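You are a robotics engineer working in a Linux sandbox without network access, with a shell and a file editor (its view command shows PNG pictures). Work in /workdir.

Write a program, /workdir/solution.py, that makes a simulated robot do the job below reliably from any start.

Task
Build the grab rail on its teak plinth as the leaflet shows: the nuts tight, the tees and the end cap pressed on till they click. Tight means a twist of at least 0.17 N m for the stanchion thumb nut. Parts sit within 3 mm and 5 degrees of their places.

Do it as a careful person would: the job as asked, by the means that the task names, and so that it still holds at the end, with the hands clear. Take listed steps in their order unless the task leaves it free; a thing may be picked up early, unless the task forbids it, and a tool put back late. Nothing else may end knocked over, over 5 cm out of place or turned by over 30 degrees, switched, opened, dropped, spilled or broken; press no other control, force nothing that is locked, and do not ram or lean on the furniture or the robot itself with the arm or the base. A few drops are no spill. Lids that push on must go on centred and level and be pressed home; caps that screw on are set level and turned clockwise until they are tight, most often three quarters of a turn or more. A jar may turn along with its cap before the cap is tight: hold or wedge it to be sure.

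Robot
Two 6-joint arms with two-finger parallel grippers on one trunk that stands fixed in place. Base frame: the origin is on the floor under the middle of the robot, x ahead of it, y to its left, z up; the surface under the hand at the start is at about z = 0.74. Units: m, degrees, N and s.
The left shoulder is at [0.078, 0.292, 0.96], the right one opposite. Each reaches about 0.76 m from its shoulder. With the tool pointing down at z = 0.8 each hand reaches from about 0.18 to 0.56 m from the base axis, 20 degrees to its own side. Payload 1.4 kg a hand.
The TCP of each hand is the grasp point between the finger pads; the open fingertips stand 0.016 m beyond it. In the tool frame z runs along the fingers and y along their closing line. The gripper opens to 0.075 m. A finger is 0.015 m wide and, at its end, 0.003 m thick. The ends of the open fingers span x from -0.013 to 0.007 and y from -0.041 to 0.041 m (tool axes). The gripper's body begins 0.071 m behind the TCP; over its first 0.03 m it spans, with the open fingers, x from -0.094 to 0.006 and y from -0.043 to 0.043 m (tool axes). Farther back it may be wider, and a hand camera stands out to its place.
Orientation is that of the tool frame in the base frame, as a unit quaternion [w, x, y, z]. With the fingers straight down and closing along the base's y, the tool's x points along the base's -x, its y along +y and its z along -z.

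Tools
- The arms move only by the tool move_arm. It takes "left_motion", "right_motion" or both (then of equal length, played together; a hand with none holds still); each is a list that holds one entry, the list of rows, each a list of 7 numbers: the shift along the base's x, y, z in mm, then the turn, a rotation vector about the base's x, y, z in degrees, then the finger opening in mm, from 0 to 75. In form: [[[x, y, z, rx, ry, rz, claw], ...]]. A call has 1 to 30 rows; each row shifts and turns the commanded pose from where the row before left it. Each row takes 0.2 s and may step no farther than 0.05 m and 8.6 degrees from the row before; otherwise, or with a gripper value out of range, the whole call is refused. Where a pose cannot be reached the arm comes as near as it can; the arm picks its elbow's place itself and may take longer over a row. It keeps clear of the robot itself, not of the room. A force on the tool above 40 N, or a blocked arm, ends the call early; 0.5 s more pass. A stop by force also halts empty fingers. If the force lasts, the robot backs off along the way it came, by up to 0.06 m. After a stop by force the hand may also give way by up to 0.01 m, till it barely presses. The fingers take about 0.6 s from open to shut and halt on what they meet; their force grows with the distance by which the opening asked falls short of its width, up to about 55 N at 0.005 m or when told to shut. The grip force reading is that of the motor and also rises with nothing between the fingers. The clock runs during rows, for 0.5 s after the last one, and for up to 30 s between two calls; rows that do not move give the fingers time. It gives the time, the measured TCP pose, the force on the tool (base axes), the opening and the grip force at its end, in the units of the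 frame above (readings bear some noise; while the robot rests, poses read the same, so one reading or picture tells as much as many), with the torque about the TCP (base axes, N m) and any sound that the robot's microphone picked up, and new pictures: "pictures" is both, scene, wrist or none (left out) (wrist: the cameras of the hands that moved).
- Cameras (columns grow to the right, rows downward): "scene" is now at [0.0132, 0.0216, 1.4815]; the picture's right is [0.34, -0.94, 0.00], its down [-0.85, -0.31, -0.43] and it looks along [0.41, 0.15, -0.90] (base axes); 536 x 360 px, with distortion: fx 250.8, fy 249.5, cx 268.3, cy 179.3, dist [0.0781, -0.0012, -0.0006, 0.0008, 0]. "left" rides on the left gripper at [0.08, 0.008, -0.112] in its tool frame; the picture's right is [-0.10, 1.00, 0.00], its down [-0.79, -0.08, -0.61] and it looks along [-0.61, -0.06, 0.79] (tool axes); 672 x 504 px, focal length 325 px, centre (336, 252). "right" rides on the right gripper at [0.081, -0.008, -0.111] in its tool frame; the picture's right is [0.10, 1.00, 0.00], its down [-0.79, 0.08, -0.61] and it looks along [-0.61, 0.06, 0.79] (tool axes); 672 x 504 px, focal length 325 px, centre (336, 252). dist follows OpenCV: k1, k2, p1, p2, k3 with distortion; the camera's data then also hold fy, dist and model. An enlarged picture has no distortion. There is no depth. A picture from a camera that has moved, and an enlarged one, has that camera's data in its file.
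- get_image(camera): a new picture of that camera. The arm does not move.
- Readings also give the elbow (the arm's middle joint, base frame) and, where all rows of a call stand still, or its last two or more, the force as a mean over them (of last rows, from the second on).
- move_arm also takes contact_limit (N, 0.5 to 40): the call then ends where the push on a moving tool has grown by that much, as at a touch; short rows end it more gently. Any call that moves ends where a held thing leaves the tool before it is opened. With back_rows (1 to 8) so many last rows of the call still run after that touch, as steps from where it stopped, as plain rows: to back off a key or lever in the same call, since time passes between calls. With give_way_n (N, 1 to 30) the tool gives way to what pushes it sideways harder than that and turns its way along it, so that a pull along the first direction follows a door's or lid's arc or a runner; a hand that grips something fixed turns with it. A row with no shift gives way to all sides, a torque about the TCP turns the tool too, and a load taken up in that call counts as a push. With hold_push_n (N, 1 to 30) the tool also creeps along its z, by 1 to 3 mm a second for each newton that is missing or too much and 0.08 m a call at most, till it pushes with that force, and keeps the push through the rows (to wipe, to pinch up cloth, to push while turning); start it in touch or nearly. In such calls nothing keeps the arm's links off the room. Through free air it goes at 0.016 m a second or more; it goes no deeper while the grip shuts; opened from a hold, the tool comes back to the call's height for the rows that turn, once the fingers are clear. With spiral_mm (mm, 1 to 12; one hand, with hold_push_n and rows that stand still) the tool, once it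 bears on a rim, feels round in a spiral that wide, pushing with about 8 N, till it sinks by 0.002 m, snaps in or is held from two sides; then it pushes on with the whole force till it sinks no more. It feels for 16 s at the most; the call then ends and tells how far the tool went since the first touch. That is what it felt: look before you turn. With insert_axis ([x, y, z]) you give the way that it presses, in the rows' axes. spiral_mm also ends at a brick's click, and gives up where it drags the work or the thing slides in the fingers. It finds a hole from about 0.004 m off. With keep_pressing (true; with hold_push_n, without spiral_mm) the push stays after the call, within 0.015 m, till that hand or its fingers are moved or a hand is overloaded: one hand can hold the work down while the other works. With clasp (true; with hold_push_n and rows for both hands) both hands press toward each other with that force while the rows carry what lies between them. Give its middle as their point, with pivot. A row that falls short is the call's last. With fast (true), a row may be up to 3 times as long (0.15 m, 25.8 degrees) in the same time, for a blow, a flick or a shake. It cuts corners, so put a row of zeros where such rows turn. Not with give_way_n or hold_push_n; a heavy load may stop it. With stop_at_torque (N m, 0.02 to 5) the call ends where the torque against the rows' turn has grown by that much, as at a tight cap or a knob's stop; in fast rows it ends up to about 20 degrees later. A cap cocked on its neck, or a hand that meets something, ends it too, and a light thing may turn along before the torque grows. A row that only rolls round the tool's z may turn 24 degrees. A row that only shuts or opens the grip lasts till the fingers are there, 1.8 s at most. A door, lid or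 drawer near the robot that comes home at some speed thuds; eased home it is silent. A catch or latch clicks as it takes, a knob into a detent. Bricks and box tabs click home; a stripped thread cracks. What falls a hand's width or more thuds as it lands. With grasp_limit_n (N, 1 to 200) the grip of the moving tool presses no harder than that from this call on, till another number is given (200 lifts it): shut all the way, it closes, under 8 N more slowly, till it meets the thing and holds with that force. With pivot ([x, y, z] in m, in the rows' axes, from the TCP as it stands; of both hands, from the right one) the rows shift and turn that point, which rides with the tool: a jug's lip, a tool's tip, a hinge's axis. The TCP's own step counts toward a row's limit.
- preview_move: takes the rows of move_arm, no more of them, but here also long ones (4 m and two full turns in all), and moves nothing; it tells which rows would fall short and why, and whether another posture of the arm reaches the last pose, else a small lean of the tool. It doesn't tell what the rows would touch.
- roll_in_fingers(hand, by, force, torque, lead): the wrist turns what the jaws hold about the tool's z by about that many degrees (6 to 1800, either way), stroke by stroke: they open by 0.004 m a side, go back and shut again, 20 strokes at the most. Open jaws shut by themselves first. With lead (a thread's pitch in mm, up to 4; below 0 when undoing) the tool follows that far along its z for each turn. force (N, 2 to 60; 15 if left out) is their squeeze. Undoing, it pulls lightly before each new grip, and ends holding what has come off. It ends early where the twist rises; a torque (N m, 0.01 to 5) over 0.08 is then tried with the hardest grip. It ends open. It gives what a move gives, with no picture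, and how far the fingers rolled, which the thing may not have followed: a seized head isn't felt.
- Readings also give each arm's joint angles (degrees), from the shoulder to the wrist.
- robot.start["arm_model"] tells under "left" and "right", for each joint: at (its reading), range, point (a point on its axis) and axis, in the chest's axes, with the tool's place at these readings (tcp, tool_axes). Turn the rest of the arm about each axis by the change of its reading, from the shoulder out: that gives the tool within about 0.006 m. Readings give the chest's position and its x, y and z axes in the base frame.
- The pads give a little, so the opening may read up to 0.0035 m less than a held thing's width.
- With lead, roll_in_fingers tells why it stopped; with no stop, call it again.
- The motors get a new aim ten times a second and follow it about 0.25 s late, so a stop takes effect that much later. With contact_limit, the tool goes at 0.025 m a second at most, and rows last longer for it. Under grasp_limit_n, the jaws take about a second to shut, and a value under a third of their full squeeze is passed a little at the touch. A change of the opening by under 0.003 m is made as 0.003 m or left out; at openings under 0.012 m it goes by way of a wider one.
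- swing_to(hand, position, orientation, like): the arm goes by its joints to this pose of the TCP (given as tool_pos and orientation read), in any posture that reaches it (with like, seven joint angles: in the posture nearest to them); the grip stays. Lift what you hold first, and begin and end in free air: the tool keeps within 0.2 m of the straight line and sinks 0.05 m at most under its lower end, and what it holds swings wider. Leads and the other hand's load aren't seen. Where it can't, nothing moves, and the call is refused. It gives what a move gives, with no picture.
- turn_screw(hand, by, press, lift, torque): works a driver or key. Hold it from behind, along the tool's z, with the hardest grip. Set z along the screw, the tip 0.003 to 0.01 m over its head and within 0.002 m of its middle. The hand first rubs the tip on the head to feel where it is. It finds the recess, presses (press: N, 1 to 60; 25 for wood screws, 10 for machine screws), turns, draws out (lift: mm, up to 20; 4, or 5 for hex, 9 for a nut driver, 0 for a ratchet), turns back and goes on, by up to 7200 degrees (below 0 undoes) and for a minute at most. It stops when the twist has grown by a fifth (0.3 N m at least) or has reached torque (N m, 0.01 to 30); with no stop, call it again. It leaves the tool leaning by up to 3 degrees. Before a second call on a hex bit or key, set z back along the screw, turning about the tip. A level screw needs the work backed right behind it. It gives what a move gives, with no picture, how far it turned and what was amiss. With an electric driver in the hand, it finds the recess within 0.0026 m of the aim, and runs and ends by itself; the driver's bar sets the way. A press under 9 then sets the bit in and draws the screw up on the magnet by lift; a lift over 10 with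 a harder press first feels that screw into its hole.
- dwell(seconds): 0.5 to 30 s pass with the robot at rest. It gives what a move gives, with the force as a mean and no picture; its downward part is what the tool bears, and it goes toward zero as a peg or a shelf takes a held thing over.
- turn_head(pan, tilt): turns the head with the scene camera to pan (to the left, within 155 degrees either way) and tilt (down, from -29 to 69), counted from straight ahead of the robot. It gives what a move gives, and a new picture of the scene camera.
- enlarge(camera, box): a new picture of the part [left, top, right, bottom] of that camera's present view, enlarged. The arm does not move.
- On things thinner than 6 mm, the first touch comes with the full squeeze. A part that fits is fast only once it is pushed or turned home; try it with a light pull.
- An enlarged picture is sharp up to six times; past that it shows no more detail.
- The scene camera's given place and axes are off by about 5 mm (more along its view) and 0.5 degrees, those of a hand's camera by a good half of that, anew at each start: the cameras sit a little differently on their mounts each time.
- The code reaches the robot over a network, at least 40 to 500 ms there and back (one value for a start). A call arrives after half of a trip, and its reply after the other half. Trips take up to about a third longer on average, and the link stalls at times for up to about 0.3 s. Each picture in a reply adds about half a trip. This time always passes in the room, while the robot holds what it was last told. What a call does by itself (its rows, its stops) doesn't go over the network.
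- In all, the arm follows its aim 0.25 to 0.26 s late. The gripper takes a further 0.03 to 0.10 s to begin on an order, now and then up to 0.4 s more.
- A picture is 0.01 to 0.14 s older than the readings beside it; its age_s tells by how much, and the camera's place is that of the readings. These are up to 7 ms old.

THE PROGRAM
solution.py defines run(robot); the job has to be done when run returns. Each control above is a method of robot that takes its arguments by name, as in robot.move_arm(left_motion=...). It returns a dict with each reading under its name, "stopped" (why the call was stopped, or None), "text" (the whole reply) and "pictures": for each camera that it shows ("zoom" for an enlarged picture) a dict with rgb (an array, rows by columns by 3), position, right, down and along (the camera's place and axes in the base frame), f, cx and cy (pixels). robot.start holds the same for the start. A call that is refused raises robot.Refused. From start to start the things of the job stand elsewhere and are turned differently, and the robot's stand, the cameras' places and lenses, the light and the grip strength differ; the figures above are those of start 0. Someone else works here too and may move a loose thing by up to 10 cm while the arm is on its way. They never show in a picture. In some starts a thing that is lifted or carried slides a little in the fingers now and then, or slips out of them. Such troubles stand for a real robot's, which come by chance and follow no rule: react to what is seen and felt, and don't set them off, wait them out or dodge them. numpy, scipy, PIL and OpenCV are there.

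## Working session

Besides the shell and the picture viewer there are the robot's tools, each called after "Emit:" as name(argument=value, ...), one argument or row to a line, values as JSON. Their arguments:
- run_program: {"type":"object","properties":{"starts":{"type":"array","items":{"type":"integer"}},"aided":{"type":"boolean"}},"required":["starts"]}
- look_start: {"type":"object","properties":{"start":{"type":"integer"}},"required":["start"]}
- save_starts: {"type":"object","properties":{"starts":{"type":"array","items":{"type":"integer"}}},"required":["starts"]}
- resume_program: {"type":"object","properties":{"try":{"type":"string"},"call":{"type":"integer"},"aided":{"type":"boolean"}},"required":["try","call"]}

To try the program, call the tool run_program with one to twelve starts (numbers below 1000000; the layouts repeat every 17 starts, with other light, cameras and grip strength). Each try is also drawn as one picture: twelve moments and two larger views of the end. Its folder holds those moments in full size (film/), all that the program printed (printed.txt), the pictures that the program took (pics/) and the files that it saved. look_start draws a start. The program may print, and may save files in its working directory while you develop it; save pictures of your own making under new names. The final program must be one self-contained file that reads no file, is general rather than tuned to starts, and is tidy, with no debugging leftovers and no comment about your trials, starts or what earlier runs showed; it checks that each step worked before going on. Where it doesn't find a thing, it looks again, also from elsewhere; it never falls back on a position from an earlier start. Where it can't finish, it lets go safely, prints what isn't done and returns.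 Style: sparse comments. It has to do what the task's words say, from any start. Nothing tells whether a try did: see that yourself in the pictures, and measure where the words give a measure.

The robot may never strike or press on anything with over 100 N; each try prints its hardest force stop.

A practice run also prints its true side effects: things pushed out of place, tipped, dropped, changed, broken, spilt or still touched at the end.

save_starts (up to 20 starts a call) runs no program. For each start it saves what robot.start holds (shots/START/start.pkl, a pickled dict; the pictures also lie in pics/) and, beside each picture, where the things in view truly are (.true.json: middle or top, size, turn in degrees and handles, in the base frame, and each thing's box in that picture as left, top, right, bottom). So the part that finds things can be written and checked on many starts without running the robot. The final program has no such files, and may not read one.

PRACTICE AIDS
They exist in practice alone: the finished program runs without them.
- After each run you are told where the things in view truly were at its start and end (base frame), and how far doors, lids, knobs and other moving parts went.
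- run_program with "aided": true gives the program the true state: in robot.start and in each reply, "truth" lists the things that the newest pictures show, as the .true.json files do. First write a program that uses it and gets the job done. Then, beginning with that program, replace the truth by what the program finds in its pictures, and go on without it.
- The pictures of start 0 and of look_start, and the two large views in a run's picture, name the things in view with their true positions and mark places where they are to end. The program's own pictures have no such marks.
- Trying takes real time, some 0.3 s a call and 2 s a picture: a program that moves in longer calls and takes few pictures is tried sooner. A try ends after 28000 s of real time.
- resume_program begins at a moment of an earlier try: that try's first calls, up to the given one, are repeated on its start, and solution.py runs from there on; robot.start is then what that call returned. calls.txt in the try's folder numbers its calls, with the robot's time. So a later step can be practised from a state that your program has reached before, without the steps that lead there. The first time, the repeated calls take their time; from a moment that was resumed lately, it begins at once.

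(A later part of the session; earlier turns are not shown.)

```bash
cd /workdir; ls -d runs/* | tail -2; for d in $(ls -d runs/* | tail -2); do head -9 $d/printed.txt; done; grep -v '^right\|^chest\|^head' $(ls -d runs/* | tail -1)/printed.txt | tail -n +10
```

```text
runs/010_start14
runs/010_start8
first [-0.02 -0.4   0.63 -0.05 -0.14 -0.02] [2.47 1.81 1.38 1.72]
[0.5  0.4  1.17] [-0.03 -0.05 -0.19  0.11  0.05  0.16] [0.27 0.59 0.65 0.38 0.26 0.28] [-0.27 -0.88 -0.48 -0.32 -0.2  -0.09]
[2.56 2.52 0.91] [ 0.06 -0.1   0.28 -0.17 -0.02  0.04] [0.17 0.58 0.33 0.39 0.26 0.25] [-0.14 -0.82 -0.6  -0.32 -0.2  -0.07]
[1.61 1.51 0.33] [-0.   -0.03  0.11 -0.13 -0.    0.08] [0.27 0.6  0.31 0.23 0.26 0.17] [-0.14 -0.82 -0.54 -0.26 -0.2  -0.08]
[0.54 1.24 1.8 ] [ 0.09  0.03  0.35 -0.38 -0.02  0.04] [0.22 0.61 0.54 0.   0.25 0.17] [-0.03 -0.86 -0.33 -0.49 -0.2  -0.21]
[2.57 1.56 0.98] [-0.07 -0.05  0.11  0.12 -0.05  0.06] [0.22 0.61 0.6  0.16 0.22 0.22] [-0.23 -0.89 -0.48 -0.41 -0.2  -0.21]
[1.21 1.08 0.83] [ 0.   -0.05  0.13  0.05 -0.01 -0.03] [0.22 0.6  0.43 0.22 0.18 0.22] [-0.24 -0.89 -0.56 -0.32 -0.21 -0.28]
[1.12 1.03 1.03] [-0.08 -0.04 -0.09 -0.05  0.01  0.03] [0.28 0.63 0.42 0.16 0.22 0.22] [-0.24 -0.91 -0.49 -0.22 -0.21 -0.29]
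[1.24 0.88 0.99] [ 0.13  0.01 -0.12  0.09 -0.02  0.07] [0.22 0.62 0.29 0.16 0.2  0.15] [-0.1  -0.79 -0.44 -0.26 -0.22 -0.29]
first [-0.27  0.33 -0.23  0.12 -0.22 -0.13] [0.36 1.43 1.26 0.57]
[0.91 1.29 1.62] [ 0.1  -0.04  0.22  0.1   0.05  0.09] [0.13 0.49 0.5  0.3  0.3  0.02] [-0.39 -0.73 -0.58 -0.4  -0.28 -0.34]
[1.63 0.81 0.5 ] [ 0.07 -0.03  0.08 -0.04 -0.01 -0.05] [0.07 0.49 0.38 0.28 0.3  0.2 ] [-0.34 -0.78 -0.59 -0.42 -0.28 -0.37]
[2.08 1.58 1.98] [-0.03 -0.12 -0.24  0.02 -0.01  0.02] [0.27 0.6  0.13 0.29 0.3  0.29] [-0.34 -0.78 -0.73 -0.43 -0.28 -0.37]
[3.43 0.62 1.3 ] [ 0.13  0.09 -0.13  0.09 -0.2  -0.05] [0.23 0.65 0.28 0.48 0.13 0.24] [-0.21 -0.9  -0.81 -0.29 -0.25 -0.32]
[0.76 1.88 1.21] [-0.13  0.26 -0.24  0.13  0.08  0.06] [0.15 0.51 0.2  0.51 0.18 0.23] [-0.2  -0.82 -0.66 -0.11 -0.26 -0.29]
[1.2  0.52 0.67] [-0.14  0.06 -0.07  0.19 -0.11 -0.03] [0.07 0.56 0.17 0.51 0.3  0.33] [-0.17 -0.78 -0.66 -0.14 -0.26 -0.1 ]
[1.38 0.78 0.86] [ 0.05 -0.13  0.09  0.07  0.03 -0.1 ] [0.18 0.62 0.23 0.51 0.32 0.33] [-0.17 -0.87 -0.65 -0.09 -0.25 -0.42]
[1.04 1.07 1.67] [ 0.11 -0.1   0.43 -0.51 -0.07  0.26] [0.18 0.62 0.28 0.2  0.32 0.2 ] [-0.1  -0.88 -0.39 -0.16 -0.32 -0.32]
time: 68.1
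left_tool_pos: [0.3188, 0.1091, 0.7929]
left_orientation: [0.001, -0.002, 1.0, -0.001]
left_ft_force: [-0.1, -0.3, -1.3]
left_ft_torque: [0.02, -0.01, 0.02]
left_width: 0.0
left_gripper_force: 45.1
left_joint angles: [32.2, 31.1, 0.0, 109.9, 38.9, 90.0, 32.4]
left_elbow: [0.1921, 0.2169, 1.1862]
left joints allow a turn about the tool's z of: [160.0, -80.0]
stopped in row 5 (left hand): the force on the tool changed by as much as was asked; the commanded pose now lies on the row's line, as far along as the tool got
[0.3176, 0.1099, 0.7933] [-1.5, 0.5, -0.2]
[ 0.03  0.07  0.73 -0.97 -0.11  0.03]
time: 74.3
left_tool_pos: [0.3191, 0.1092, 0.7794]
left_orientation: [-0.003, 0.001, 1.0, 0.002]
left_ft_force: [2.1, -1.5, 1.5]
left_ft_torque: [0.05, -0.01, -0.01]
left_width: 0.0
left_gripper_force: 46.2
left_joint angles: [32.2, 33.4, 0.0, 110.0, 37.0, 90.0, 32.1]
left_elbow: [0.1998, 0.2121, 1.1799]
left joints allow a turn about the tool's z of: [160.0, -80.0]
stopped in row 8 (left hand): the force on the tool changed by as much as was asked; the commanded pose now lies on the row's line, as far along as the tool got
[0.3191, 0.1093, 0.7794] [3.5, -2.2, 0.7]
[ 0.15  0.16  0.01 -0.26  0.01 -0.28]
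```

```bash
cd /workdir && ls -la . src dev runs && wc -l src/* dev/*
```

```text
.:
total 44
drwxr-xr-x  8 agent agent 4096 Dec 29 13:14 .
drwxr-xr-x 22 root  root  4096 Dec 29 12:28 ..
drwxr-xr-x  2 agent agent 4096 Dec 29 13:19 dev
-rw-r--r--  1 agent agent  638 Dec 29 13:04 mont.py
drwxr-xr-x  2 agent agent 4096 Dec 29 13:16 pics
drwxr-xr-x 13 agent agent 4096 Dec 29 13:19 runs
drwxr-xr-x 19 agent agent 4096 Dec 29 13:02 shots
-rw-r--r--  1 agent agent 2984 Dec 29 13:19 solution.py
drwxr-xr-x  2 agent agent 4096 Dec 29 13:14 src
drwxr-xr-x  3 agent agent 4096 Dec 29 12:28 start0

dev:
total 92
drwxr-xr-x 2 agent agent  4096 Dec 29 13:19 .
drwxr-xr-x 8 agent agent  4096 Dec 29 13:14 ..
-rw-r--r-- 1 agent agent 39838 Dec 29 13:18 cal.pkl
-rw-r--r-- 1 agent agent   823 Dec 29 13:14 cal1.py
-rw-r--r-- 1 agent agent  1012 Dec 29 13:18 cal2.py
-rw-r--r-- 1 agent agent  1787 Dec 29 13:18 cal3.py
-rw-r--r-- 1 agent agent  1956 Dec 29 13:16 geo1.py
-rw-r--r-- 1 agent agent  4751 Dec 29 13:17 geo2.py
-rw-r--r-- 1 agent agent  1327 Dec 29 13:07 kin0.py
-rw-r--r-- 1 agent agent  1603 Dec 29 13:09 probe_base.py
-rw-r--r-- 1 agent agent  2984 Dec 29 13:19 t_arm.py
-rw-r--r-- 1 agent agent  1304 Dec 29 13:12 util.py
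-rw-r--r-- 1 agent agent  1350 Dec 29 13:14 v.py

runs:
total 52
drwxr-xr-x 13 agent agent 4096 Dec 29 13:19 .
drwxr-xr-x  8 agent agent 4096 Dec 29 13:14 ..
drwxr-xr-x  3 agent agent 4096 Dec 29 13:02 002_start1
drwxr-xr-x  4 agent agent 4096 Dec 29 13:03 003_start1
drwxr-xr-x  4 agent agent 4096 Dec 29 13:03 004_start1
drwxr-xr-x  4 agent agent 4096 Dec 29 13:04 005_start1
drwxr-xr-x  4 agent agent 4096 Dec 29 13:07 006_start1
drwxr-xr-x  4 agent agent 4096 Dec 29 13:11 007_start1
drwxr-xr-x  4 agent agent 4096 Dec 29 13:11 007_start8
drwxr-xr-x  4 agent agent 4096 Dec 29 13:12 008_start1
drwxr-xr-x  4 agent agent 4096 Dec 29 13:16 009_start1
drwxr-xr-x  4 agent agent 4096 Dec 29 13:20 010_start14
drwxr-xr-x  4 agent agent 4096 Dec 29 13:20 010_start8

src:
total 24
drwxr-xr-x 2 agent agent 4096 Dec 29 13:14 .
drwxr-xr-x 8 agent agent 4096 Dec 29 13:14 ..
-rw-r--r-- 1 agent agent 1378 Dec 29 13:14 a_math.py
-rw-r--r-- 1 agent agent 1615 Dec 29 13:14 b_shapes0.py
-rw-r--r-- 1 agent agent 7933 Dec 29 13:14 c_vision.py
   75 src/a_math.py
   45 src/b_shapes0.py
  160 src/c_vision.py
   82 dev/cal.pkl
   16 dev/cal1.py
   20 dev/cal2.py
   28 dev/cal3.py
   40 dev/geo1.py
   71 dev/geo2.py
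   28 dev/kin0.py
   29 dev/probe_base.py
   56 dev/t_arm.py
   24 dev/util.py
   23 dev/v.py
  697 total
```

```bash
cd /workdir && cat src/a_math.py src/b_shapes0.py src/c_vision.py
```

```text
import itertools
import math

import cv2
import numpy as np
from scipy.spatial import ConvexHull
from scipy.spatial.transform import Rotation

MM = 1e-3
DEG = math.pi / 180
TABLE = 0.74
EX, EY, EZ = np.eye(3)


class Failed(Exception):
    """A step did not work."""


# ---------------------------------------------------------------- poses

def rot(v):
    return cv2.Rodrigues(np.asarray(v, float))[0]


def rotvec(R):
    return Rotation.from_matrix(R).as_rotvec()


def pose(p=(0, 0, 0), R=None):
    T = np.eye(4)
    T[:3, 3] = p
    if R is not None:
        T[:3, :3] = R
    return T


def turn(axis, degrees):
    return pose(R=rot(np.asarray(axis) * degrees * DEG))


def shift(x=0.0, y=0.0, z=0.0):
    return pose((x, y, z))


def twist(x):
    return pose(x[:3], rot(x[3:6]))


def inv(T):
    return pose(-T[:3, :3].T @ T[:3, 3], T[:3, :3].T)


def apply(T, P):
    return np.asarray(P) @ T[:3, :3].T + T[:3, 3]


def gap(A, B):
    """Shift and rotation vector, in base axes, that take pose A to pose B."""
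    return np.r_[B[:3, 3] - A[:3, 3], rotvec(B[:3, :3] @ A[:3, :3].T)]


def moved(T, d):
    return pose(T[:3, 3] + d[:3], rot(d[3:]) @ T[:3, :3])


def heading(v):
    return math.degrees(math.atan2(v[1], v[0]))


def wrap(degrees, period=360):
    return (degrees + period / 2) % period - period / 2


def norm(v):
    return float(np.linalg.norm(v))


# ---------------------------------------------------------------- shapes

class Solid:
    """A convex body; kind names the look of its outline, or is None if it only hides things."""

    def __init__(self, points, kind='any'):
        hull = ConvexHull(points)
        self.points, self.kind = hull.points[hull.vertices], kind
        self.planes = np.unique(hull.equations.round(6), axis=0)

    def hides(self, eye, P, margin):
        a = self.planes[:, :3] @ eye + self.planes[:, 3] - margin
        b = (P - eye) @ self.planes[:, :3].T
        t = -a / np.where(np.abs(b) < 1e-12, 1e-12, b)
        return np.maximum(np.where(b < 0, t, 0).max(1), 0) < np.minimum(np.where(b >= 0, t, 1).min(1), 1)

    def distance(self, P):
        return (P @ self.planes[:, :3].T + self.planes[:, 3]).max(-1)


class Shape:
    def __init__(self, solids, rims=()):
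        self.solids, self.rims = list(solids), list(rims)


def circle(radius, z, x=0.0, y=0.0, n=40):
    a = np.arange(n) * 2 * math.pi / n
    return np.c_[x + radius * np.cos(a), y + radius * np.sin(a), np.full(n, z)] * MM


def lathe(profile, x=0.0, y=0.0, n=40):
    return np.vstack([circle(radius, z, x, y, n) for radius, z in profile])


def box(x, y, z):
    return np.array(list(itertools.product(x, y, z))) * MM


def rounded_box(x, y, z, radius):
    ball = np.array([v for v in itertools.product((-2, -1, 0, 1, 2), repeat=3) if max(map(abs, v)) == 2], float)
    ball *= radius * MM / np.linalg.norm(ball, axis=1)[:, None]
    inner = box(*[(a + radius, b - radius) for a, b in (x, y, z)])
    return (inner[:, None] + ball).reshape(-1, 3)


# ---------------------------------------------------------------- pictures

class View:
    """A picture without distortion, with the camera pose that the robot reported."""

    def __init__(self, picture):
        rgb = np.asarray(picture['rgb'], np.float32)
        self.f, self.centre = picture['f'], np.array([picture['cx'], picture['cy']], float)
        axes = np.array([picture['right'], picture['down'], picture['along']], float).T
        self.pose = pose(picture['position'], Rotation.from_matrix(axes).as_matrix())
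        self.size = np.array(rgb.shape[1::-1])
        self.rgb = rgb

    def project(self, P):
        return P[..., :2] / np.maximum(P[..., 2:], 1e-3) * self.f + self.centre

    def rays(self, uv):
        uv = (np.asarray(uv, float) - self.centre) / self.f
        return np.concatenate([uv, np.ones(uv.shape[:-1] + (1,))], -1)

    def inside(self, uv, margin):
        return np.all((uv >= margin) & (uv <= self.size - 1 - margin), axis=-1)

    def sample(self, uv):
        uv = uv.astype(np.float32)
        return cv2.remap(self.rgb, uv[..., 0], uv[..., 1], cv2.INTER_LINEAR, borderMode=cv2.BORDER_REPLICATE)


def outline(shape, T, view, blockers, spacing):
    """Visible edge points of a shape posed at T in the camera: places, image normals, kinds."""
    eye = inv(T)[:3, 3]
    chains = []
    for solid in shape.solids:
        P = apply(T, solid.points)
        if solid.kind and P[:, 2].min() > 5 * MM:
            hull = cv2.convexHull(view.project(P).astype(np.float32), returnPoints=False)[:, 0]
            chains.append((solid.points[hull], solid.kind, solid))
    for points, normal, kind in shape.rims:
        if normal @ (eye - points[0]) > 0.25 * norm(eye - points[0]) and apply(T, points)[:, 2].min() > 5 * MM:
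            chains.append((points, kind, None))
    places, normals, kinds = [np.zeros((0, 3))], [np.zeros((0, 2))], []
    for points, kind, owner in chains:
        points = np.vstack([points, points[:1]])
        P = apply(T, points)
        uv = view.project(P)
        step = np.diff(uv, axis=0)
        length = np.hypot(*step.T) + 1e-9
        run = np.r_[0, np.cumsum(length)]
        at = np.arange(spacing / 2, run[-1], min(spacing, run[-1] / 24))
        i = np.searchsorted(run, at) - 1
        s = (at - run[i]) / length[i]
        s = s / P[i + 1, 2] / (s / P[i + 1, 2] + (1 - s) / P[i, 2])
        place = points[i] + s[:, None] * (points[i + 1] - points[i])
        side = np.sign(np.sum(uv[:-1, 0] * uv[1:, 1] - uv[1:, 0] * uv[:-1, 1]))
        normal = side * np.c_[step[i, 1], -step[i, 0]] / length[i, None]
        seen = view.inside(view.project(apply(T, place)), 3)
        place, normal = place[seen], normal[seen]
        seen = np.ones(len(place), bool)
        for other in shape.solids:
            if other is not owner:
                seen &= ~other.hides(eye, place, 0.3 * MM if owner else -0.3 * MM)
        for other, B, margin in blockers:
            to_other = inv(B) @ T
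            for solid in other.solids:
                seen &= ~solid.hides(apply(to_other, eye), apply(to_other, place), margin)
        places.append(place[seen])
        normals.append(normal[seen])
        kinds += [kind] * int(seen.sum())
    return np.vstack(places), np.vstack(normals), np.array(kinds)


def edge_strength(colours, kind):
    """How much each step along rows of colours, from inside outward, looks like an edge of this kind."""
    log = np.log(colours + 12)
    step = np.gradient(log, axis=1)
    red, green, blue = step[..., 0], step[..., 1], step[..., 2]
    if kind == 'warm':
        return 1.6 * (green - red)
    if kind == 'gold':
        return blue - 0.6 * red - 0.4 * green
    if kind == 'stud':
        return red - blue
    if kind == 'dark':
        return np.gradient(colours[..., 1], axis=1) / 90
    plain = np.gradient(colours, axis=1) / (colours.mean(axis=(1, 2), keepdims=True) + 30)
    return np.sqrt(np.mean(plain ** 2, -1) + 4 * (red - green) ** 2)


def find_edges(view, uv, normals, kinds, reach):
    """Distance along each normal to the best edge within reach, and its weight."""
    pitch = max(1.0, reach / 14)
    along = np.arange(-math.ceil(reach / pitch) - 3, math.ceil(reach / pitch) + 4) * pitch
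    lines = uv[:, None] + along[None, :, None] * normals[:, None]
    across = normals[:, None, ::-1] * (1, -1) * pitch
    colours = sum(view.sample(lines + k * across) for k in (-2, -1, 0, 1, 2)) / 5
    colours = cv2.GaussianBlur(colours, (5, 1), 0.8)
    strength = np.zeros(colours.shape[:2])
    for kind in set(kinds):
        strength[kinds == kind] = edge_strength(colours[kinds == kind], kind)
    middle = strength[:, 1:-1]
    peak = (middle >= strength[:, :-2]) & (middle > strength[:, 2:]) & (np.abs(along[1:-1]) <= reach + 0.5)
    score = np.where(peak, np.sqrt(np.maximum(middle, 0)), 0) * np.exp(-0.5 * (along[1:-1] / reach) ** 2)
    best, rows = score.argmax(1) + 1, np.arange(len(uv))
    a, b, c = (strength[rows, best + k] for k in (-1, 0, 1))
    offset = along[best] + pitch * np.clip(0.5 * (a - c) / np.minimum(a - 2 * b + c, -1e-9), -0.5, 0.5)
    return offset, np.clip(b / 0.04 - 0.25, 0, 1) * (score.max(1) > 0)


class Fit:
    """Adjusts parameters with given spreads until shapes' outlines lie on the pictures' edges.

    scene(x) lists (view, shape, pose in the camera, blockers)."""

    def __init__(self, scene, spread, reaches, start=None, spacing=7.0):
        self.scene, self.spread = scene, np.asarray(spread, float)
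        self.x = np.zeros(len(self.spread)) if start is None else np.array(start, float)
        for reach in reaches:
            self.match(reach, spacing)
            self.solve()

    def match(self, reach, spacing):
        self.matches, self.weights, self.scales = [], [], []
        for view, shape, T, blockers in self.scene(self.x):
            P, normals, kinds = outline(shape, T, view, blockers, spacing)
            pixels, target, weight = 3.0, np.zeros(0), np.zeros(0)
            if len(P):
                seen = apply(T, P)
                pixels = max(2.5, reach * view.f / np.median(seen[:, 2]))
                uv = view.project(seen)
                offset, weight = find_edges(view, uv, normals, kinds, pixels)
                target = np.sum(uv * normals, 1) + offset
            self.matches.append((P, normals, target))
            self.weights.append(weight)
            self.scales.append(np.full(len(P), max(0.7, pixels / 4)))
        self.weight, self.scale = np.concatenate(self.weights), np.concatenate(self.scales)

    def errors(self, x):
        return np.concatenate([np.sum(view.project(apply(T, P)) * normals, 1) - target
                               for (view, _, T, _), (P, normals, target) in zip(self.scene(x), self.matches)])

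    def solve(self):
        error = self.errors(self.x)
        J = np.array([(self.errors(self.x + d) - error) / 1e-3 for d in np.diag(self.spread * 1e-3)]).T
        step, prior = np.zeros(len(self.x)), self.x / self.spread
        for loose in (3, 2, 1.4, 1, 1, 1):
            # Neighbouring edge points err together, so each counts for a part of one measurement.
            w = 0.25 * self.weight / (1 + ((error + J @ step) / (self.scale * loose)) ** 2) ** 2 / self.scale ** 2
            H = J.T @ (J * w[:, None]) + np.eye(len(step))
            step = -np.linalg.solve(H, J.T @ (w * error) + prior)
        self.x = self.x + step * self.spread
        self.information = (H - np.eye(len(step))) / np.outer(self.spread, self.spread)
        self.sigma = np.sqrt(np.diag(np.linalg.inv(H))) * self.spread
        self.left = error + J @ step
        good = self.weight * (np.abs(self.left) < 2 * self.scale)
        self.shares = [float(np.mean(g)) if len(g) else 0.0
                       for g in np.split(good, np.cumsum([len(w) for w in self.weights])[:-1])]
        self.count = float(good.sum())
        self.share = self.count / max(len(good), 1)
```

```bash
cd /workdir && cat dev/kin0.py dev/probe_base.py dev/t_arm.py dev/util.py dev/v.py dev/cal2.py dev/cal3.py dev/geo2.py mont.py
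```

```text
import numpy as np
from scipy.spatial.transform import Rotation as Rot
IDX=[0,1,3,4,5,6]
def rv(v): return Rot.from_rotvec(v).as_matrix()
def logr(R): return Rot.from_matrix(R).as_rotvec()
def quat(q): return Rot.from_quat([q[1],q[2],q[3],q[0]]).as_matrix()
class Kin:
    def __init__(s,m,chest=(0,0,0.96)):
        s.q0=np.radians(np.array(m['at'])[IDX]); s.pt=np.array(m['point'])[IDX]+chest
        s.ax=np.array(m['axis'])[IDX]; s.ax/=np.linalg.norm(s.ax,axis=1)[:,None]
        s.rng=np.radians(np.array(m['range'])[IDX]); s.p=np.array(m['tcp'])+chest
        s.R=Rot.from_matrix(np.array(m['tool_axes']).T).as_matrix()
    def fk(s,q,jac=False):
        R=np.eye(3);t=np.zeros(3);A=[];P=[]
        for i in range(6):
            A.append(R@s.ax[i]);P.append(R@s.pt[i]+t)
            Ri=rv(s.ax[i]*(q[i]-s.q0[i])); t=t+R@(s.pt[i]-Ri@s.pt[i]); R=R@Ri
        p=R@s.p+t; Rt=R@s.R
        if not jac: return p,Rt
        A=np.array(A);P=np.array(P)
        return p,Rt,np.vstack([np.cross(A,p-P).T,A.T]),P
    def ik(s,p,R,q,n=30):
        q=np.array(q,float)
        for _ in range(n):
            pp,RR,J,_P=s.fk(q,True); e=np.r_[p-pp,logr(R@RR.T)]
            if np.abs(e).max()<1e-6: break
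            d=np.linalg.solve(J.T@J+1e-6*np.eye(6),J.T@e); q+=d*min(1,0.4/np.abs(d).max())
        return q,np.linalg.norm(e[:3])
import numpy as np, pickle, time
from scipy.spatial.transform import Rotation as Rot
exec(open('/workdir/dev/kin0.py').read())
DOWN=np.diag([-1.,1,-1])
def ori(yaw=0,pitch=0,side=0):
    return rv([0,0,np.radians(yaw)])@rv([np.radians(side),0,0])@rv([0,-np.radians(pitch),0])@DOWN
class P:
    def __init__(s,robot):
        s.r=robot; s.last=robot.start; s.log=[]
        s.K={h:Kin(robot.start['arm_model'][h]) for h in('left','right')}
        s.cmd={h:(np.array(robot.start[h+'_tool_pos']),quat(robot.start[h+'_orientation'])) for h in s.K}
        s.w={h:75 for h in s.K}
    def go(s,h,p,R,w=None,**k):
        p=np.array(p,float); p0,R0=s.cmd[h]; d=(p-p0)*1000; a=np.degrees(logr(R@R0.T))
        if w is not None: s.w[h]=w
        n=int(max(1,np.ceil(np.linalg.norm(d)/40),np.ceil(np.linalg.norm(a)/8)))
        rows=[list(map(float,np.r_[d/n,a/n,s.w[h]]))]*n
        r=s.r.move_arm(**{h+'_motion':[rows]},**k); s.cmd[h]=(p,R); s.last=r
        if r['stopped'] or 'out of reach' in r['text']: print('!!',h,p,r['stopped'],[l for l in r['text'].split('\n') if 'reach' in l])
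        return r
    def keep(s,tag,r):
        s.log.append((tag,r)); return r
    def save(s): pickle.dump((s.r.start,s.log),open('log.pkl','wb'))
    def zoom(s,cam,pic,P,w,tag='z'):
        d=np.array(P)-pic['position']; z=d@pic['along']
        u=pic['cx']+pic['f']*(d@pic['right'])/z; v=pic['cy']+pic['f']*(d@pic['down'])/z; h=w/2*pic['f']/z
        H,W=pic['rgb'].shape[:2]
        b=[max(0,int(u-h)),max(0,int(v-h*H/W)),min(W,int(u+h)),min(H,int(v+h*H/W))]
        return s.keep(tag,s.r.enlarge(camera=cam,box=b))
exec(open('/workdir/dev/probe_base.py').read())
np.set_printoptions(precision=2,suppress=True,linewidth=200)
D=np.pi/180
class A:
    def __init__(s,robot,h):
        s.r=robot;s.h=h;s.K=Kin(robot.start['arm_model'][h]);s.cmd=s.K.q0.copy();s.q=s.K.q0.copy()
        s.hi=np.array([.27,.68,.58,.48,.3,.42])*D;s.lo=-s.hi.copy();s.w=75
    def read(s,r):
        qa=np.radians(np.array(r[s.h+'_joint angles'])[IDX]);p,R,J,_=s.K.fk(qa,True)
        e=np.r_[(np.array(r[s.h+'_tool_pos'])-p)/1e-4,logr(quat(r[s.h+'_orientation'])@R.T)/7e-4]
        Jw=J/np.array([1e-4]*3+[7e-4]*3)[:,None]
        s.q=qa+np.linalg.solve(Jw.T@Jw+np.eye(6)/5e-4**2,Jw.T@e); s.last=r
    def send(s,qs,**k):
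        rows=[];p0,R0=s.K.fk(s.cmd)
        for q in qs:
            p,R=s.K.fk(q);rows.append(list(map(float,np.r_[(p-p0)*1e3,logr(R@R0.T)/D,s.w])));p0,R0=p,R
        r=s.r.move_arm(**{s.h+'_motion':[rows]},**k);s.cmd=qs[-1].copy();s.read(r);return r
    def go(s,qt,n=None,**k):
        e=qt-s.q; c=qt+np.where(e>0,s.hi,s.lo)*np.minimum(1,np.abs(e)/(.1*D))
        if n is None:
            (p,R),(p0,R0)=s.K.fk(c),s.K.fk(s.cmd); n=int(max(1,np.ceil(np.linalg.norm(p-p0)/.035),np.ceil(np.linalg.norm(logr(R@R0.T))/(7*D))))
        return s.send([s.cmd+(c-s.cmd)*(i+1)/n for i in range(n)],**k)
    def fine(s,qt,n=4,still=0):
        out=[]
        for i in range(n):
            e=qt-s.q; act=np.abs(e)>.04*D
            c=np.where(act,qt+np.where(e>0,s.hi,s.lo),s.q+np.clip(s.cmd-s.q,s.lo*.7,s.hi*.7))
            q0=s.q.copy(); s.send([c]*(1+still)); sl=s.cmd-s.q
            s.hi=np.where(act&(e>0),s.hi+.6*(sl-s.hi),s.hi); s.lo=np.where(act&(e<0),s.lo+.6*(sl-s.lo),s.lo)
            out.append(np.linalg.norm(s.K.fk(qt)[0]-s.K.fk(s.q)[0])*1e3)
        return np.array(out)
def run(robot):
    log=[]
    a=A(robot,'left');b=A(robot,'right')
    b.go(b.K.ik(np.array([.33,-.3,.96]),ori(0),b.q)[0])
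    c=np.array([t_['centre'] for t_ in robot.start['truth'] if t_['name']=='teak plinth'][0])
    P0=np.array([c[0]+.03,c[1]+.06,.87]); q0=a.K.ik(P0,ori(0,-10),a.q)[0]
    a.go(q0); print('first',(q0-a.q)/D, a.fine(q0))
    rng=np.random.default_rng(0)
    for i in range(8):
        qt=a.K.ik(P0+rng.normal(size=3)*.002,ori(rng.normal()*.5,-10),a.q)[0]
        print(a.fine(qt,3,i%2),(qt-a.q)/D,a.hi/D,a.lo/D)
    for j in range(6):
        for sg in(1,-1):
            d=np.zeros(6);d[j]=sg*3*D
            a.go(q0+d);a.go(q0,n=4);
            log.append((j,sg,a.q.copy(),robot.get_image(camera='left')))
    a.w=0
    P1=np.array([c[0],c[1]+.03,.80]); a.go(a.K.ik(P1,ori(0),a.q)[0]); 
    for lim in (3,6):
        a.fine(a.K.ik(P1,ori(0),a.q)[0],2)
        r=a.go(a.K.ik(P1-[0,0,.04],ori(0),a.q)[0],n=10,contact_limit=lim); print(r['text'])
        if r['stopped']: a.cmd=a.q.copy()
        r=a.send([a.cmd]*3); print(r['left_tool_pos'],r['left_ft_force'])
        a.go(a.K.ik(P1,ori(0),a.q)[0]); print((a.K.ik(P1,ori(0),a.q)[0]-a.q)/D)
    pickle.dump((robot.start,log),open('log.pkl','wb'))
import json,cv2,numpy as np
from PIL import Image
def load(base):
    j=json.load(open(base+'.json')); p={k:(np.array(v) if isinstance(v,list) else v) for k,v in j.items()}
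    p['rgb']=np.array(Image.open(base+'.png').convert('RGB')); return p
def ray(p,u,v):
    if 'dist' in p:
        K=np.array([[p['f'],0,p['cx']],[0,p['fy'],p['cy']],[0,0,1]])
        x,y=cv2.undistortPoints(np.array([[[u,v]]],float),K,np.array(p['dist'],float))[0,0]
    else: x,y=(u-p['cx'])/p['f'],(v-p['cy'])/p['f']
    return p['right']*x+p['down']*y+p['along']
def onplane(p,u,v,val,ax=2):
    d=ray(p,u,v); return p['position']+d*(val-p['position'][ax])/d[ax]
def grid(img,out,s=2,step=50,box=None):
    x0,y0=0,0
    if box: x0,y0=box[:2]; img=img[box[1]:box[3],box[0]:box[2]]
    im=cv2.resize(img,None,fx=s,fy=s,interpolation=cv2.INTER_CUBIC)
    for x in range(-(-x0//step)*step,x0+img.shape[1],step):
        X=int((x-x0+.5)*s); cv2.line(im,(X,0),(X,12),(255,0,0),1); cv2.putText(im,str(x),(X+2,22),0,.4,(255,0,0))
        for y in range(-(-y0//step)*step,y0+img.shape[0],step): cv2.circle(im,(X,int((y-y0+.5)*s)),1,(255,0,0),-1)
    for y in range(-(-y0//step)*step,y0+img.shape[0],step):
        Y=int((y-y0+.5)*s); cv2.putText(im,str(y),(2,Y),0,.4,(255,0,0))
    if out: Image.fromarray(im).save(out)
    return im
import sys,pickle,json
for f in ('a_math','b_shapes0','c_vision'): exec(open(f'/workdir/src/{f}.py').read())
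from PIL import Image
np.set_printoptions(precision=2,suppress=True,linewidth=220)
def draw(fit,k=0,s=1):
    view,shape,T,bl=fit.scene(fit.x)[k]
    im=cv2.resize(view.rgb.astype(np.uint8),None,fx=s,fy=s,interpolation=cv2.INTER_CUBIC)
    off=0
    for j,((v,shape,T,bl),(P,n,t),w) in enumerate(zip(fit.scene(fit.x),fit.matches,fit.weights)):
        if v is view:
            uv=v.project(apply(T,P)); e=np.sum(uv*n,1)-t
            for p,nn,ee,ww,sc in zip(uv,n,e,w,fit.scales[j]):
                a=(p+.5)*s-.5; b=(p-nn*ee+.5)*s-.5
                ok=ww>.3 and abs(ee)<2*sc
                if ww>.3 and not ok: cv2.line(im,tuple((a*16).astype(int)),tuple((b*16).astype(int)),(255,0,0),1,cv2.LINE_AA,4)
                cv2.circle(im,tuple((a*16).astype(int)),16,(0,255,0) if ok else (255,0,255),-1,cv2.LINE_AA,4)
    return im
def sheet(ims,cols,out='/workdir/pics/m.png',scale=1):
    h=max(i.shape[0] for i in ims);w=max(i.shape[1] for i in ims);rows=(len(ims)+cols-1)//cols
    W=np.zeros((h*rows,w*cols,3),np.uint8)
    for i,im in enumerate(ims): W[i//cols*h:i//cols*h+im.shape[0],i%cols*w:i%cols*w+im.shape[1]]=im
    if scale!=1: W=cv2.resize(W,None,fx=scale,fy=scale,interpolation=cv2.INTER_AREA)
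    Image.fromarray(W).save(out)
exec(open('/workdir/dev/v.py').read())
sys.path.insert(0,'/workdir/dev')
from kin0 import Kin,IDX
from scipy.optimize import least_squares
PL=Shape([Solid(rounded_box((-72,72),(-140,140),(5,23),3.4),'warm')]+[Solid(lathe([(3.1,23),(3.1,44.6),(1.8,46)],a*50,b*100,16),'stud') for a in(-1,1) for b in(-1,1)])
D={}
for s,W in((1,pose((0.355,0.025,0.74))),(8,pose((0.319,0.079,0.74)))):
  st,log=pickle.load(open(f'/workdir/runs/007_start{s}/log.pkl','rb'))
  for h in('left','right'):
    K=Kin(st['arm_model'][h]); M=inv(pose(K.p,K.R))@View(st['pictures'][h]).pose
    print(h,M[:3,3]*1000)
    obs=[];q=K.q0
    for tag,r in log:
        if tag!=h: continue
        v=View(r['pictures'][h]); T0=inv(v.pose)@W
        f=Fit(lambda x:[(v,PL,inv(twist(x))@T0,[])],[.01]*3+[.05]*3,np.array([30,20,12,8,5,3,2,1.5,1])*MM,spacing=5)
        T=v.pose@inv(M); q,e=K.ik(T[:3,3],T[:3,:3],q)
        obs.append((q.copy(),v.pose@twist(f.x),f.information))
    D[s,h]=(K,M,obs)
pickle.dump(D,open('/workdir/dev/cal.pkl','wb'))
exec(open('/workdir/dev/v.py').read())
sys.path.insert(0,'/workdir/dev')
from kin0 import Kin,IDX
from scipy.optimize import least_squares
D=pickle.load(open('/workdir/dev/cal.pkl','rb'))
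def grav(K,q):
    p,R,J,P=K.fk(q,True); A=J[3:].T
    coms=[((P[1]+P[2])/2,1.3,1),((P[2]+P[3])/2,1.0,2),(P[4],.45,3),(P[5],.4,4),(P[5]+R[:,2]*.04,.6,5)]
    t=np.zeros(6)
    for c,m,k in coms:
        for i in range(k+1): t[i]+=A[i]@np.cross(c-P[i],[0,0,-9.8*m])
    return t
for key,(K,M,obs) in D.items():
  G=[grav(K,q) for q,_,_ in obs]
  for name,use in(('off',[0]),('off+mount',[0,1]),('+flex',[0,1,2]),('+flex+play',[0,1,2,3]),('+base',[0,1,2,3,4])):
    def model(x,i):
        q=obs[i][0]; x=x.reshape(5,6)*np.array([[k in use] for k in range(5)])
        dq=x[0]*2*DEG+x[2]*G[i]*np.array([0,.1,.1,.5,.5,0])*DEG+x[3]*np.tanh(G[i]/.15)*.3*DEG
        return twist(x[4]*[.002,.002,.002,.005,.005,.005])@pose(*K.fk(q+dq))@M@twist(x[1]*[.003,.003,.003,.005,.005,.005])
    def err(x,i):
        E=inv(obs[i][1])@model(x,i); return np.r_[E[:3,3],rotvec(E[:3,:3])]
    Ls=[np.linalg.cholesky(np.linalg.inv(np.linalg.inv(o[2])+np.diag([.0003]*3+[.001]*3)**2)).T for o in obs]
    s=least_squares(lambda x:np.concatenate([Ls[i]@err(x,i) for i in range(len(obs))]+[x]),np.zeros(30))
    tcp=np.array([gap(obs[i][1]@inv(M),model(s.x,i)@inv(M)) for i in range(len(obs))])
    print(key,name,'cost',round(s.cost,1),'rms tcp mm',np.sqrt((tcp[:,:3]**2).mean(0))*1000,'deg',np.sqrt((tcp[:,3:]**2).mean(0))/DEG)
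    x=s.x.reshape(5,6)
    if name in('off+mount','+base'): print('    off',x[0]*2,'mount',x[1]*[3,3,3,.29,.29,.29],'flex',x[2]*[0,.1,.1,.5,.5,0],'play',x[3]*.3, 'base',x[4])
    if name=='off+mount' and key[0]==1: print(np.c_[tcp[:,:3]*1000,tcp[:,3:]/DEG,np.array([o[0] for o in obs])/DEG])
exec(open('/workdir/dev/v.py').read())
from scipy.optimize import least_squares
st,log=pickle.load(open('/workdir/runs/009_start1/log.pkl','rb'))
def plinth(t=23,r=3.5,sx=50,sy=100,top=46,sr=3.1):
    return Shape([Solid(rounded_box((-72,72),(-140,140),(5,t),r),'warm')]+[Solid(lathe([(sr,t),(sr,top-1.4),(sr-1.3,top)],a*sx,b*sy,16),'stud') for a in(-1,1) for b in(-1,1)])
def views(name):
    return [(View(r['pictures']['zoom']),tag.split(':')[0]) for tag,r in log if tag.endswith(':z:'+name)]
CORR={'left':np.r_[.002,0,.001,np.array([2.1,1.1,1.4])*DEG],'right':np.r_[.004,0,-.005,np.array([-3.4,-.7,-1.3])*DEG]}
def chains(shape,T,v):
    out=[]
    for s in shape.solids:
        if s.kind:
            uv=v.project(apply(T,s.points)).astype(np.float32); out.append(cv2.convexHull(uv))
    for p,n,k in shape.rims: out.append(v.project(apply(T,p)).astype(np.float32).reshape(-1,1,2))
    return out
def measure(make,par,free,vs,Ws,reaches=(10,7,5,3,2,1.5)):
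    Ts=[]
    for (v,h),W in zip(vs,Ws):
        T0=inv(moved(v.pose,CORR[h]))@W
        f=Fit(lambda x:[(v,make(**par),T0@twist(x),[])],[.01]*3+[.03]*3,np.array(reaches)*MM,spacing=5)
        Ts.append(T0@twist(f.x))
    for reach in (1.5,1,.6):
        sh=make(**par); M=[]
        for (v,h),T in zip(vs,Ts):
            P,n,k=outline(sh,T,v,[],4); uv=v.project(apply(T,P))
            o,w=find_edges(v,uv,n,k,reach*MM*v.f/T[2,3]); ch=chains(sh,T,v)
            idx=[int(np.argmin([abs(cv2.pointPolygonTest(c,tuple(map(float,p)),True)) for c in ch])) for p in uv]
            M.append((uv+n*o[:,None],idx,w))
        def res(x):
            p=dict(par); p.update({k:par[k]+x[i] for i,k in enumerate(free)}); sh=make(**p); out=[]
            for j,((v,h),T,(pts,idx,w)) in enumerate(zip(vs,Ts,M)):
                y=x[len(free)+6*j:len(free)+6*j+6]
                ch=chains(sh,T@twist(y*[MM,MM,MM,DEG,DEG,DEG]),v)
                out.append(w*np.array([cv2.pointPolygonTest(ch[i],tuple(map(float,q)),True) for q,i in zip(pts,idx)]))
                out.append(y*.2)
            return np.concatenate(out+[x[:len(free)]*.3])
        def jac(x):
            r0=res(x); return np.array([(res(x+d)-r0)/.02 for d in np.eye(len(x))*.02]).T
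        s=least_squares(res,np.zeros(len(free)+6*len(vs)),jac,loss='cauchy',f_scale=.8,max_nfev=12)
        par={**par,**{k:par[k]+s.x[i] for i,k in enumerate(free)}}
        Ts=[T@twist(s.x[len(free)+6*j:len(free)+6*j+6]*[MM,MM,MM,DEG,DEG,DEG]) for j,T in enumerate(Ts)]
    print(make.__name__,{k:round(float(par[k]),2) for k in free})
    ims=[]
    for (v,h),T in zip(vs,Ts):
        f=Fit(lambda x:[(v,make(**par),T@twist(x),[])],[1e-5]*6,[.7*MM],spacing=7); ims.append(draw(f))
    return ims
def along(P,axis):
    return P[:,{'x':[2,0,1],'y':[1,2,0]}[axis]]
def stanchion(t,hr,pr,ch,fr,fh,hx):
    return Shape([Solid(box((-64,64),(-19,19),(0,t))),Solid(lathe([(pr,t+fh),(pr,66-ch),(pr-ch,66)])),Solid(lathe([(fr,t),(pr+1,t+fh)]),None)],
      [(circle(hr,t,a*hx),EZ,'any') for a in(-1,1)]+[(circle(pr-ch,66),EZ,'any'),(circle(fr,t),EZ,'any')])
def pad(hr,hx):
    return Shape([Solid(box((-66,66),(-21,21),(0,8)),'dark')],[(circle(hr,8,a*hx),EZ,'any') for a in(-1,1)])
def nut(r,z0,hr,c):
    return Shape([Solid(lathe([(r,z0),(r,14-c),(r-c,14)]),'gold')],[(circle(hr,14),EZ,'any')])
def tee(ri,ro,rs,si,so,L,g):
    return Shape([Solid(along(lathe([(15,-20),(15,20)]),'y')),Solid(lathe([(rs,-L),(rs,-14)]))],
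       [(along(circle(r,s*z),'y'),s*EY,'any') for s in(-1,1) for r,z in((ri,20-(ro-ri)),(ro,20),(15,20))]+[(circle(r,z),-EZ,'any') for r,z in((si,-L+so-si),(so,-L),(rs,-L))])
def cap(r,h1,r2,h2):
    return Shape([Solid(lathe([(r,0),(r,h1),(r2,h2),(5,25.5)]),'dark')],[(circle(r,h1),EZ,'any')])
def sleeve(ri,ro):
    return Shape([Solid(along(lathe([(16,-76),(16,76)]),'y'),'any')],[(along(circle(r,76-(ro-r)),'y'),EY,'any') for r in(ri,ro)]+[(along(circle(16,76),'y'),EY,'any')])
def lying(x,y,yaw): return pose((x,y,.755))@turn(EZ,yaw+90)@turn(EY,-90)
ims=[]
ims+=measure(stanchion,dict(t=3,hr=3.8,pr=11,ch=2,fr=15,fh=5,hx=50),['t','hr','pr','ch','fr','hx'],views('stanchion'),[pose((.341,.292,.74))@turn(EZ,6)]*2)
ims+=measure(pad,dict(hr=3.8,hx=50),['hr','hx'],views('pad'),[pose((.345,.222,.74))@turn(EZ,-1)])
ims+=measure(nut,dict(r=12.3,z0=3,hr=3.3,c=.5),['z0','hr'],views('nut'),[pose((.445,.344,.74))])
ims+=measure(tee,dict(ri=12,ro=13.5,rs=14.5,si=11.5,so=13,L=35,g=0),['ri','ro','rs','si','so','L'],views('tee'),[lying(.57,.338,41)@shift(z=.01)]*2+[lying(.445,-.162,-105)@shift(z=.01)]*3)
ims+=measure(cap,dict(r=14.5,h1=17,r2=12,h2=24),['h1','r2','h2'],views('cap'),[pose((.442,-.264,.74))])
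ims+=measure(sleeve,dict(ri=12.5,ro=14),['ri','ro'],views('sleeve'),[pose((.532,.015,.769))@turn(EZ,-4)])
sheet(ims,4,scale=.6)
import sys,glob
from PIL import Image, ImageDraw
def mont(fs,out,cols=2,scale=1.0):
    ims=[Image.open(f).convert('RGB') for f in fs]
    w=max(i.width for i in ims);h=max(i.height for i in ims)
    rows=(len(ims)+cols-1)//cols
    W=Image.new('RGB',(w*cols,h*rows))
    for i,im in enumerate(ims):
        W.paste(im,((i%cols)*w,(i//cols)*h))
        ImageDraw.Draw(W).text(((i%cols)*w+3,(i//cols)*h+3),fs[i].split('/')[-1],fill=(255,0,0))
    if scale!=1: W=W.resize((int(W.width*scale),int(W.height*scale)),Image.LANCZOS)
    W.save(out)
if __name__=='__main__':
    mont(sys.argv[4:],sys.argv[1],int(sys.argv[2]),float(sys.argv[3]))
```

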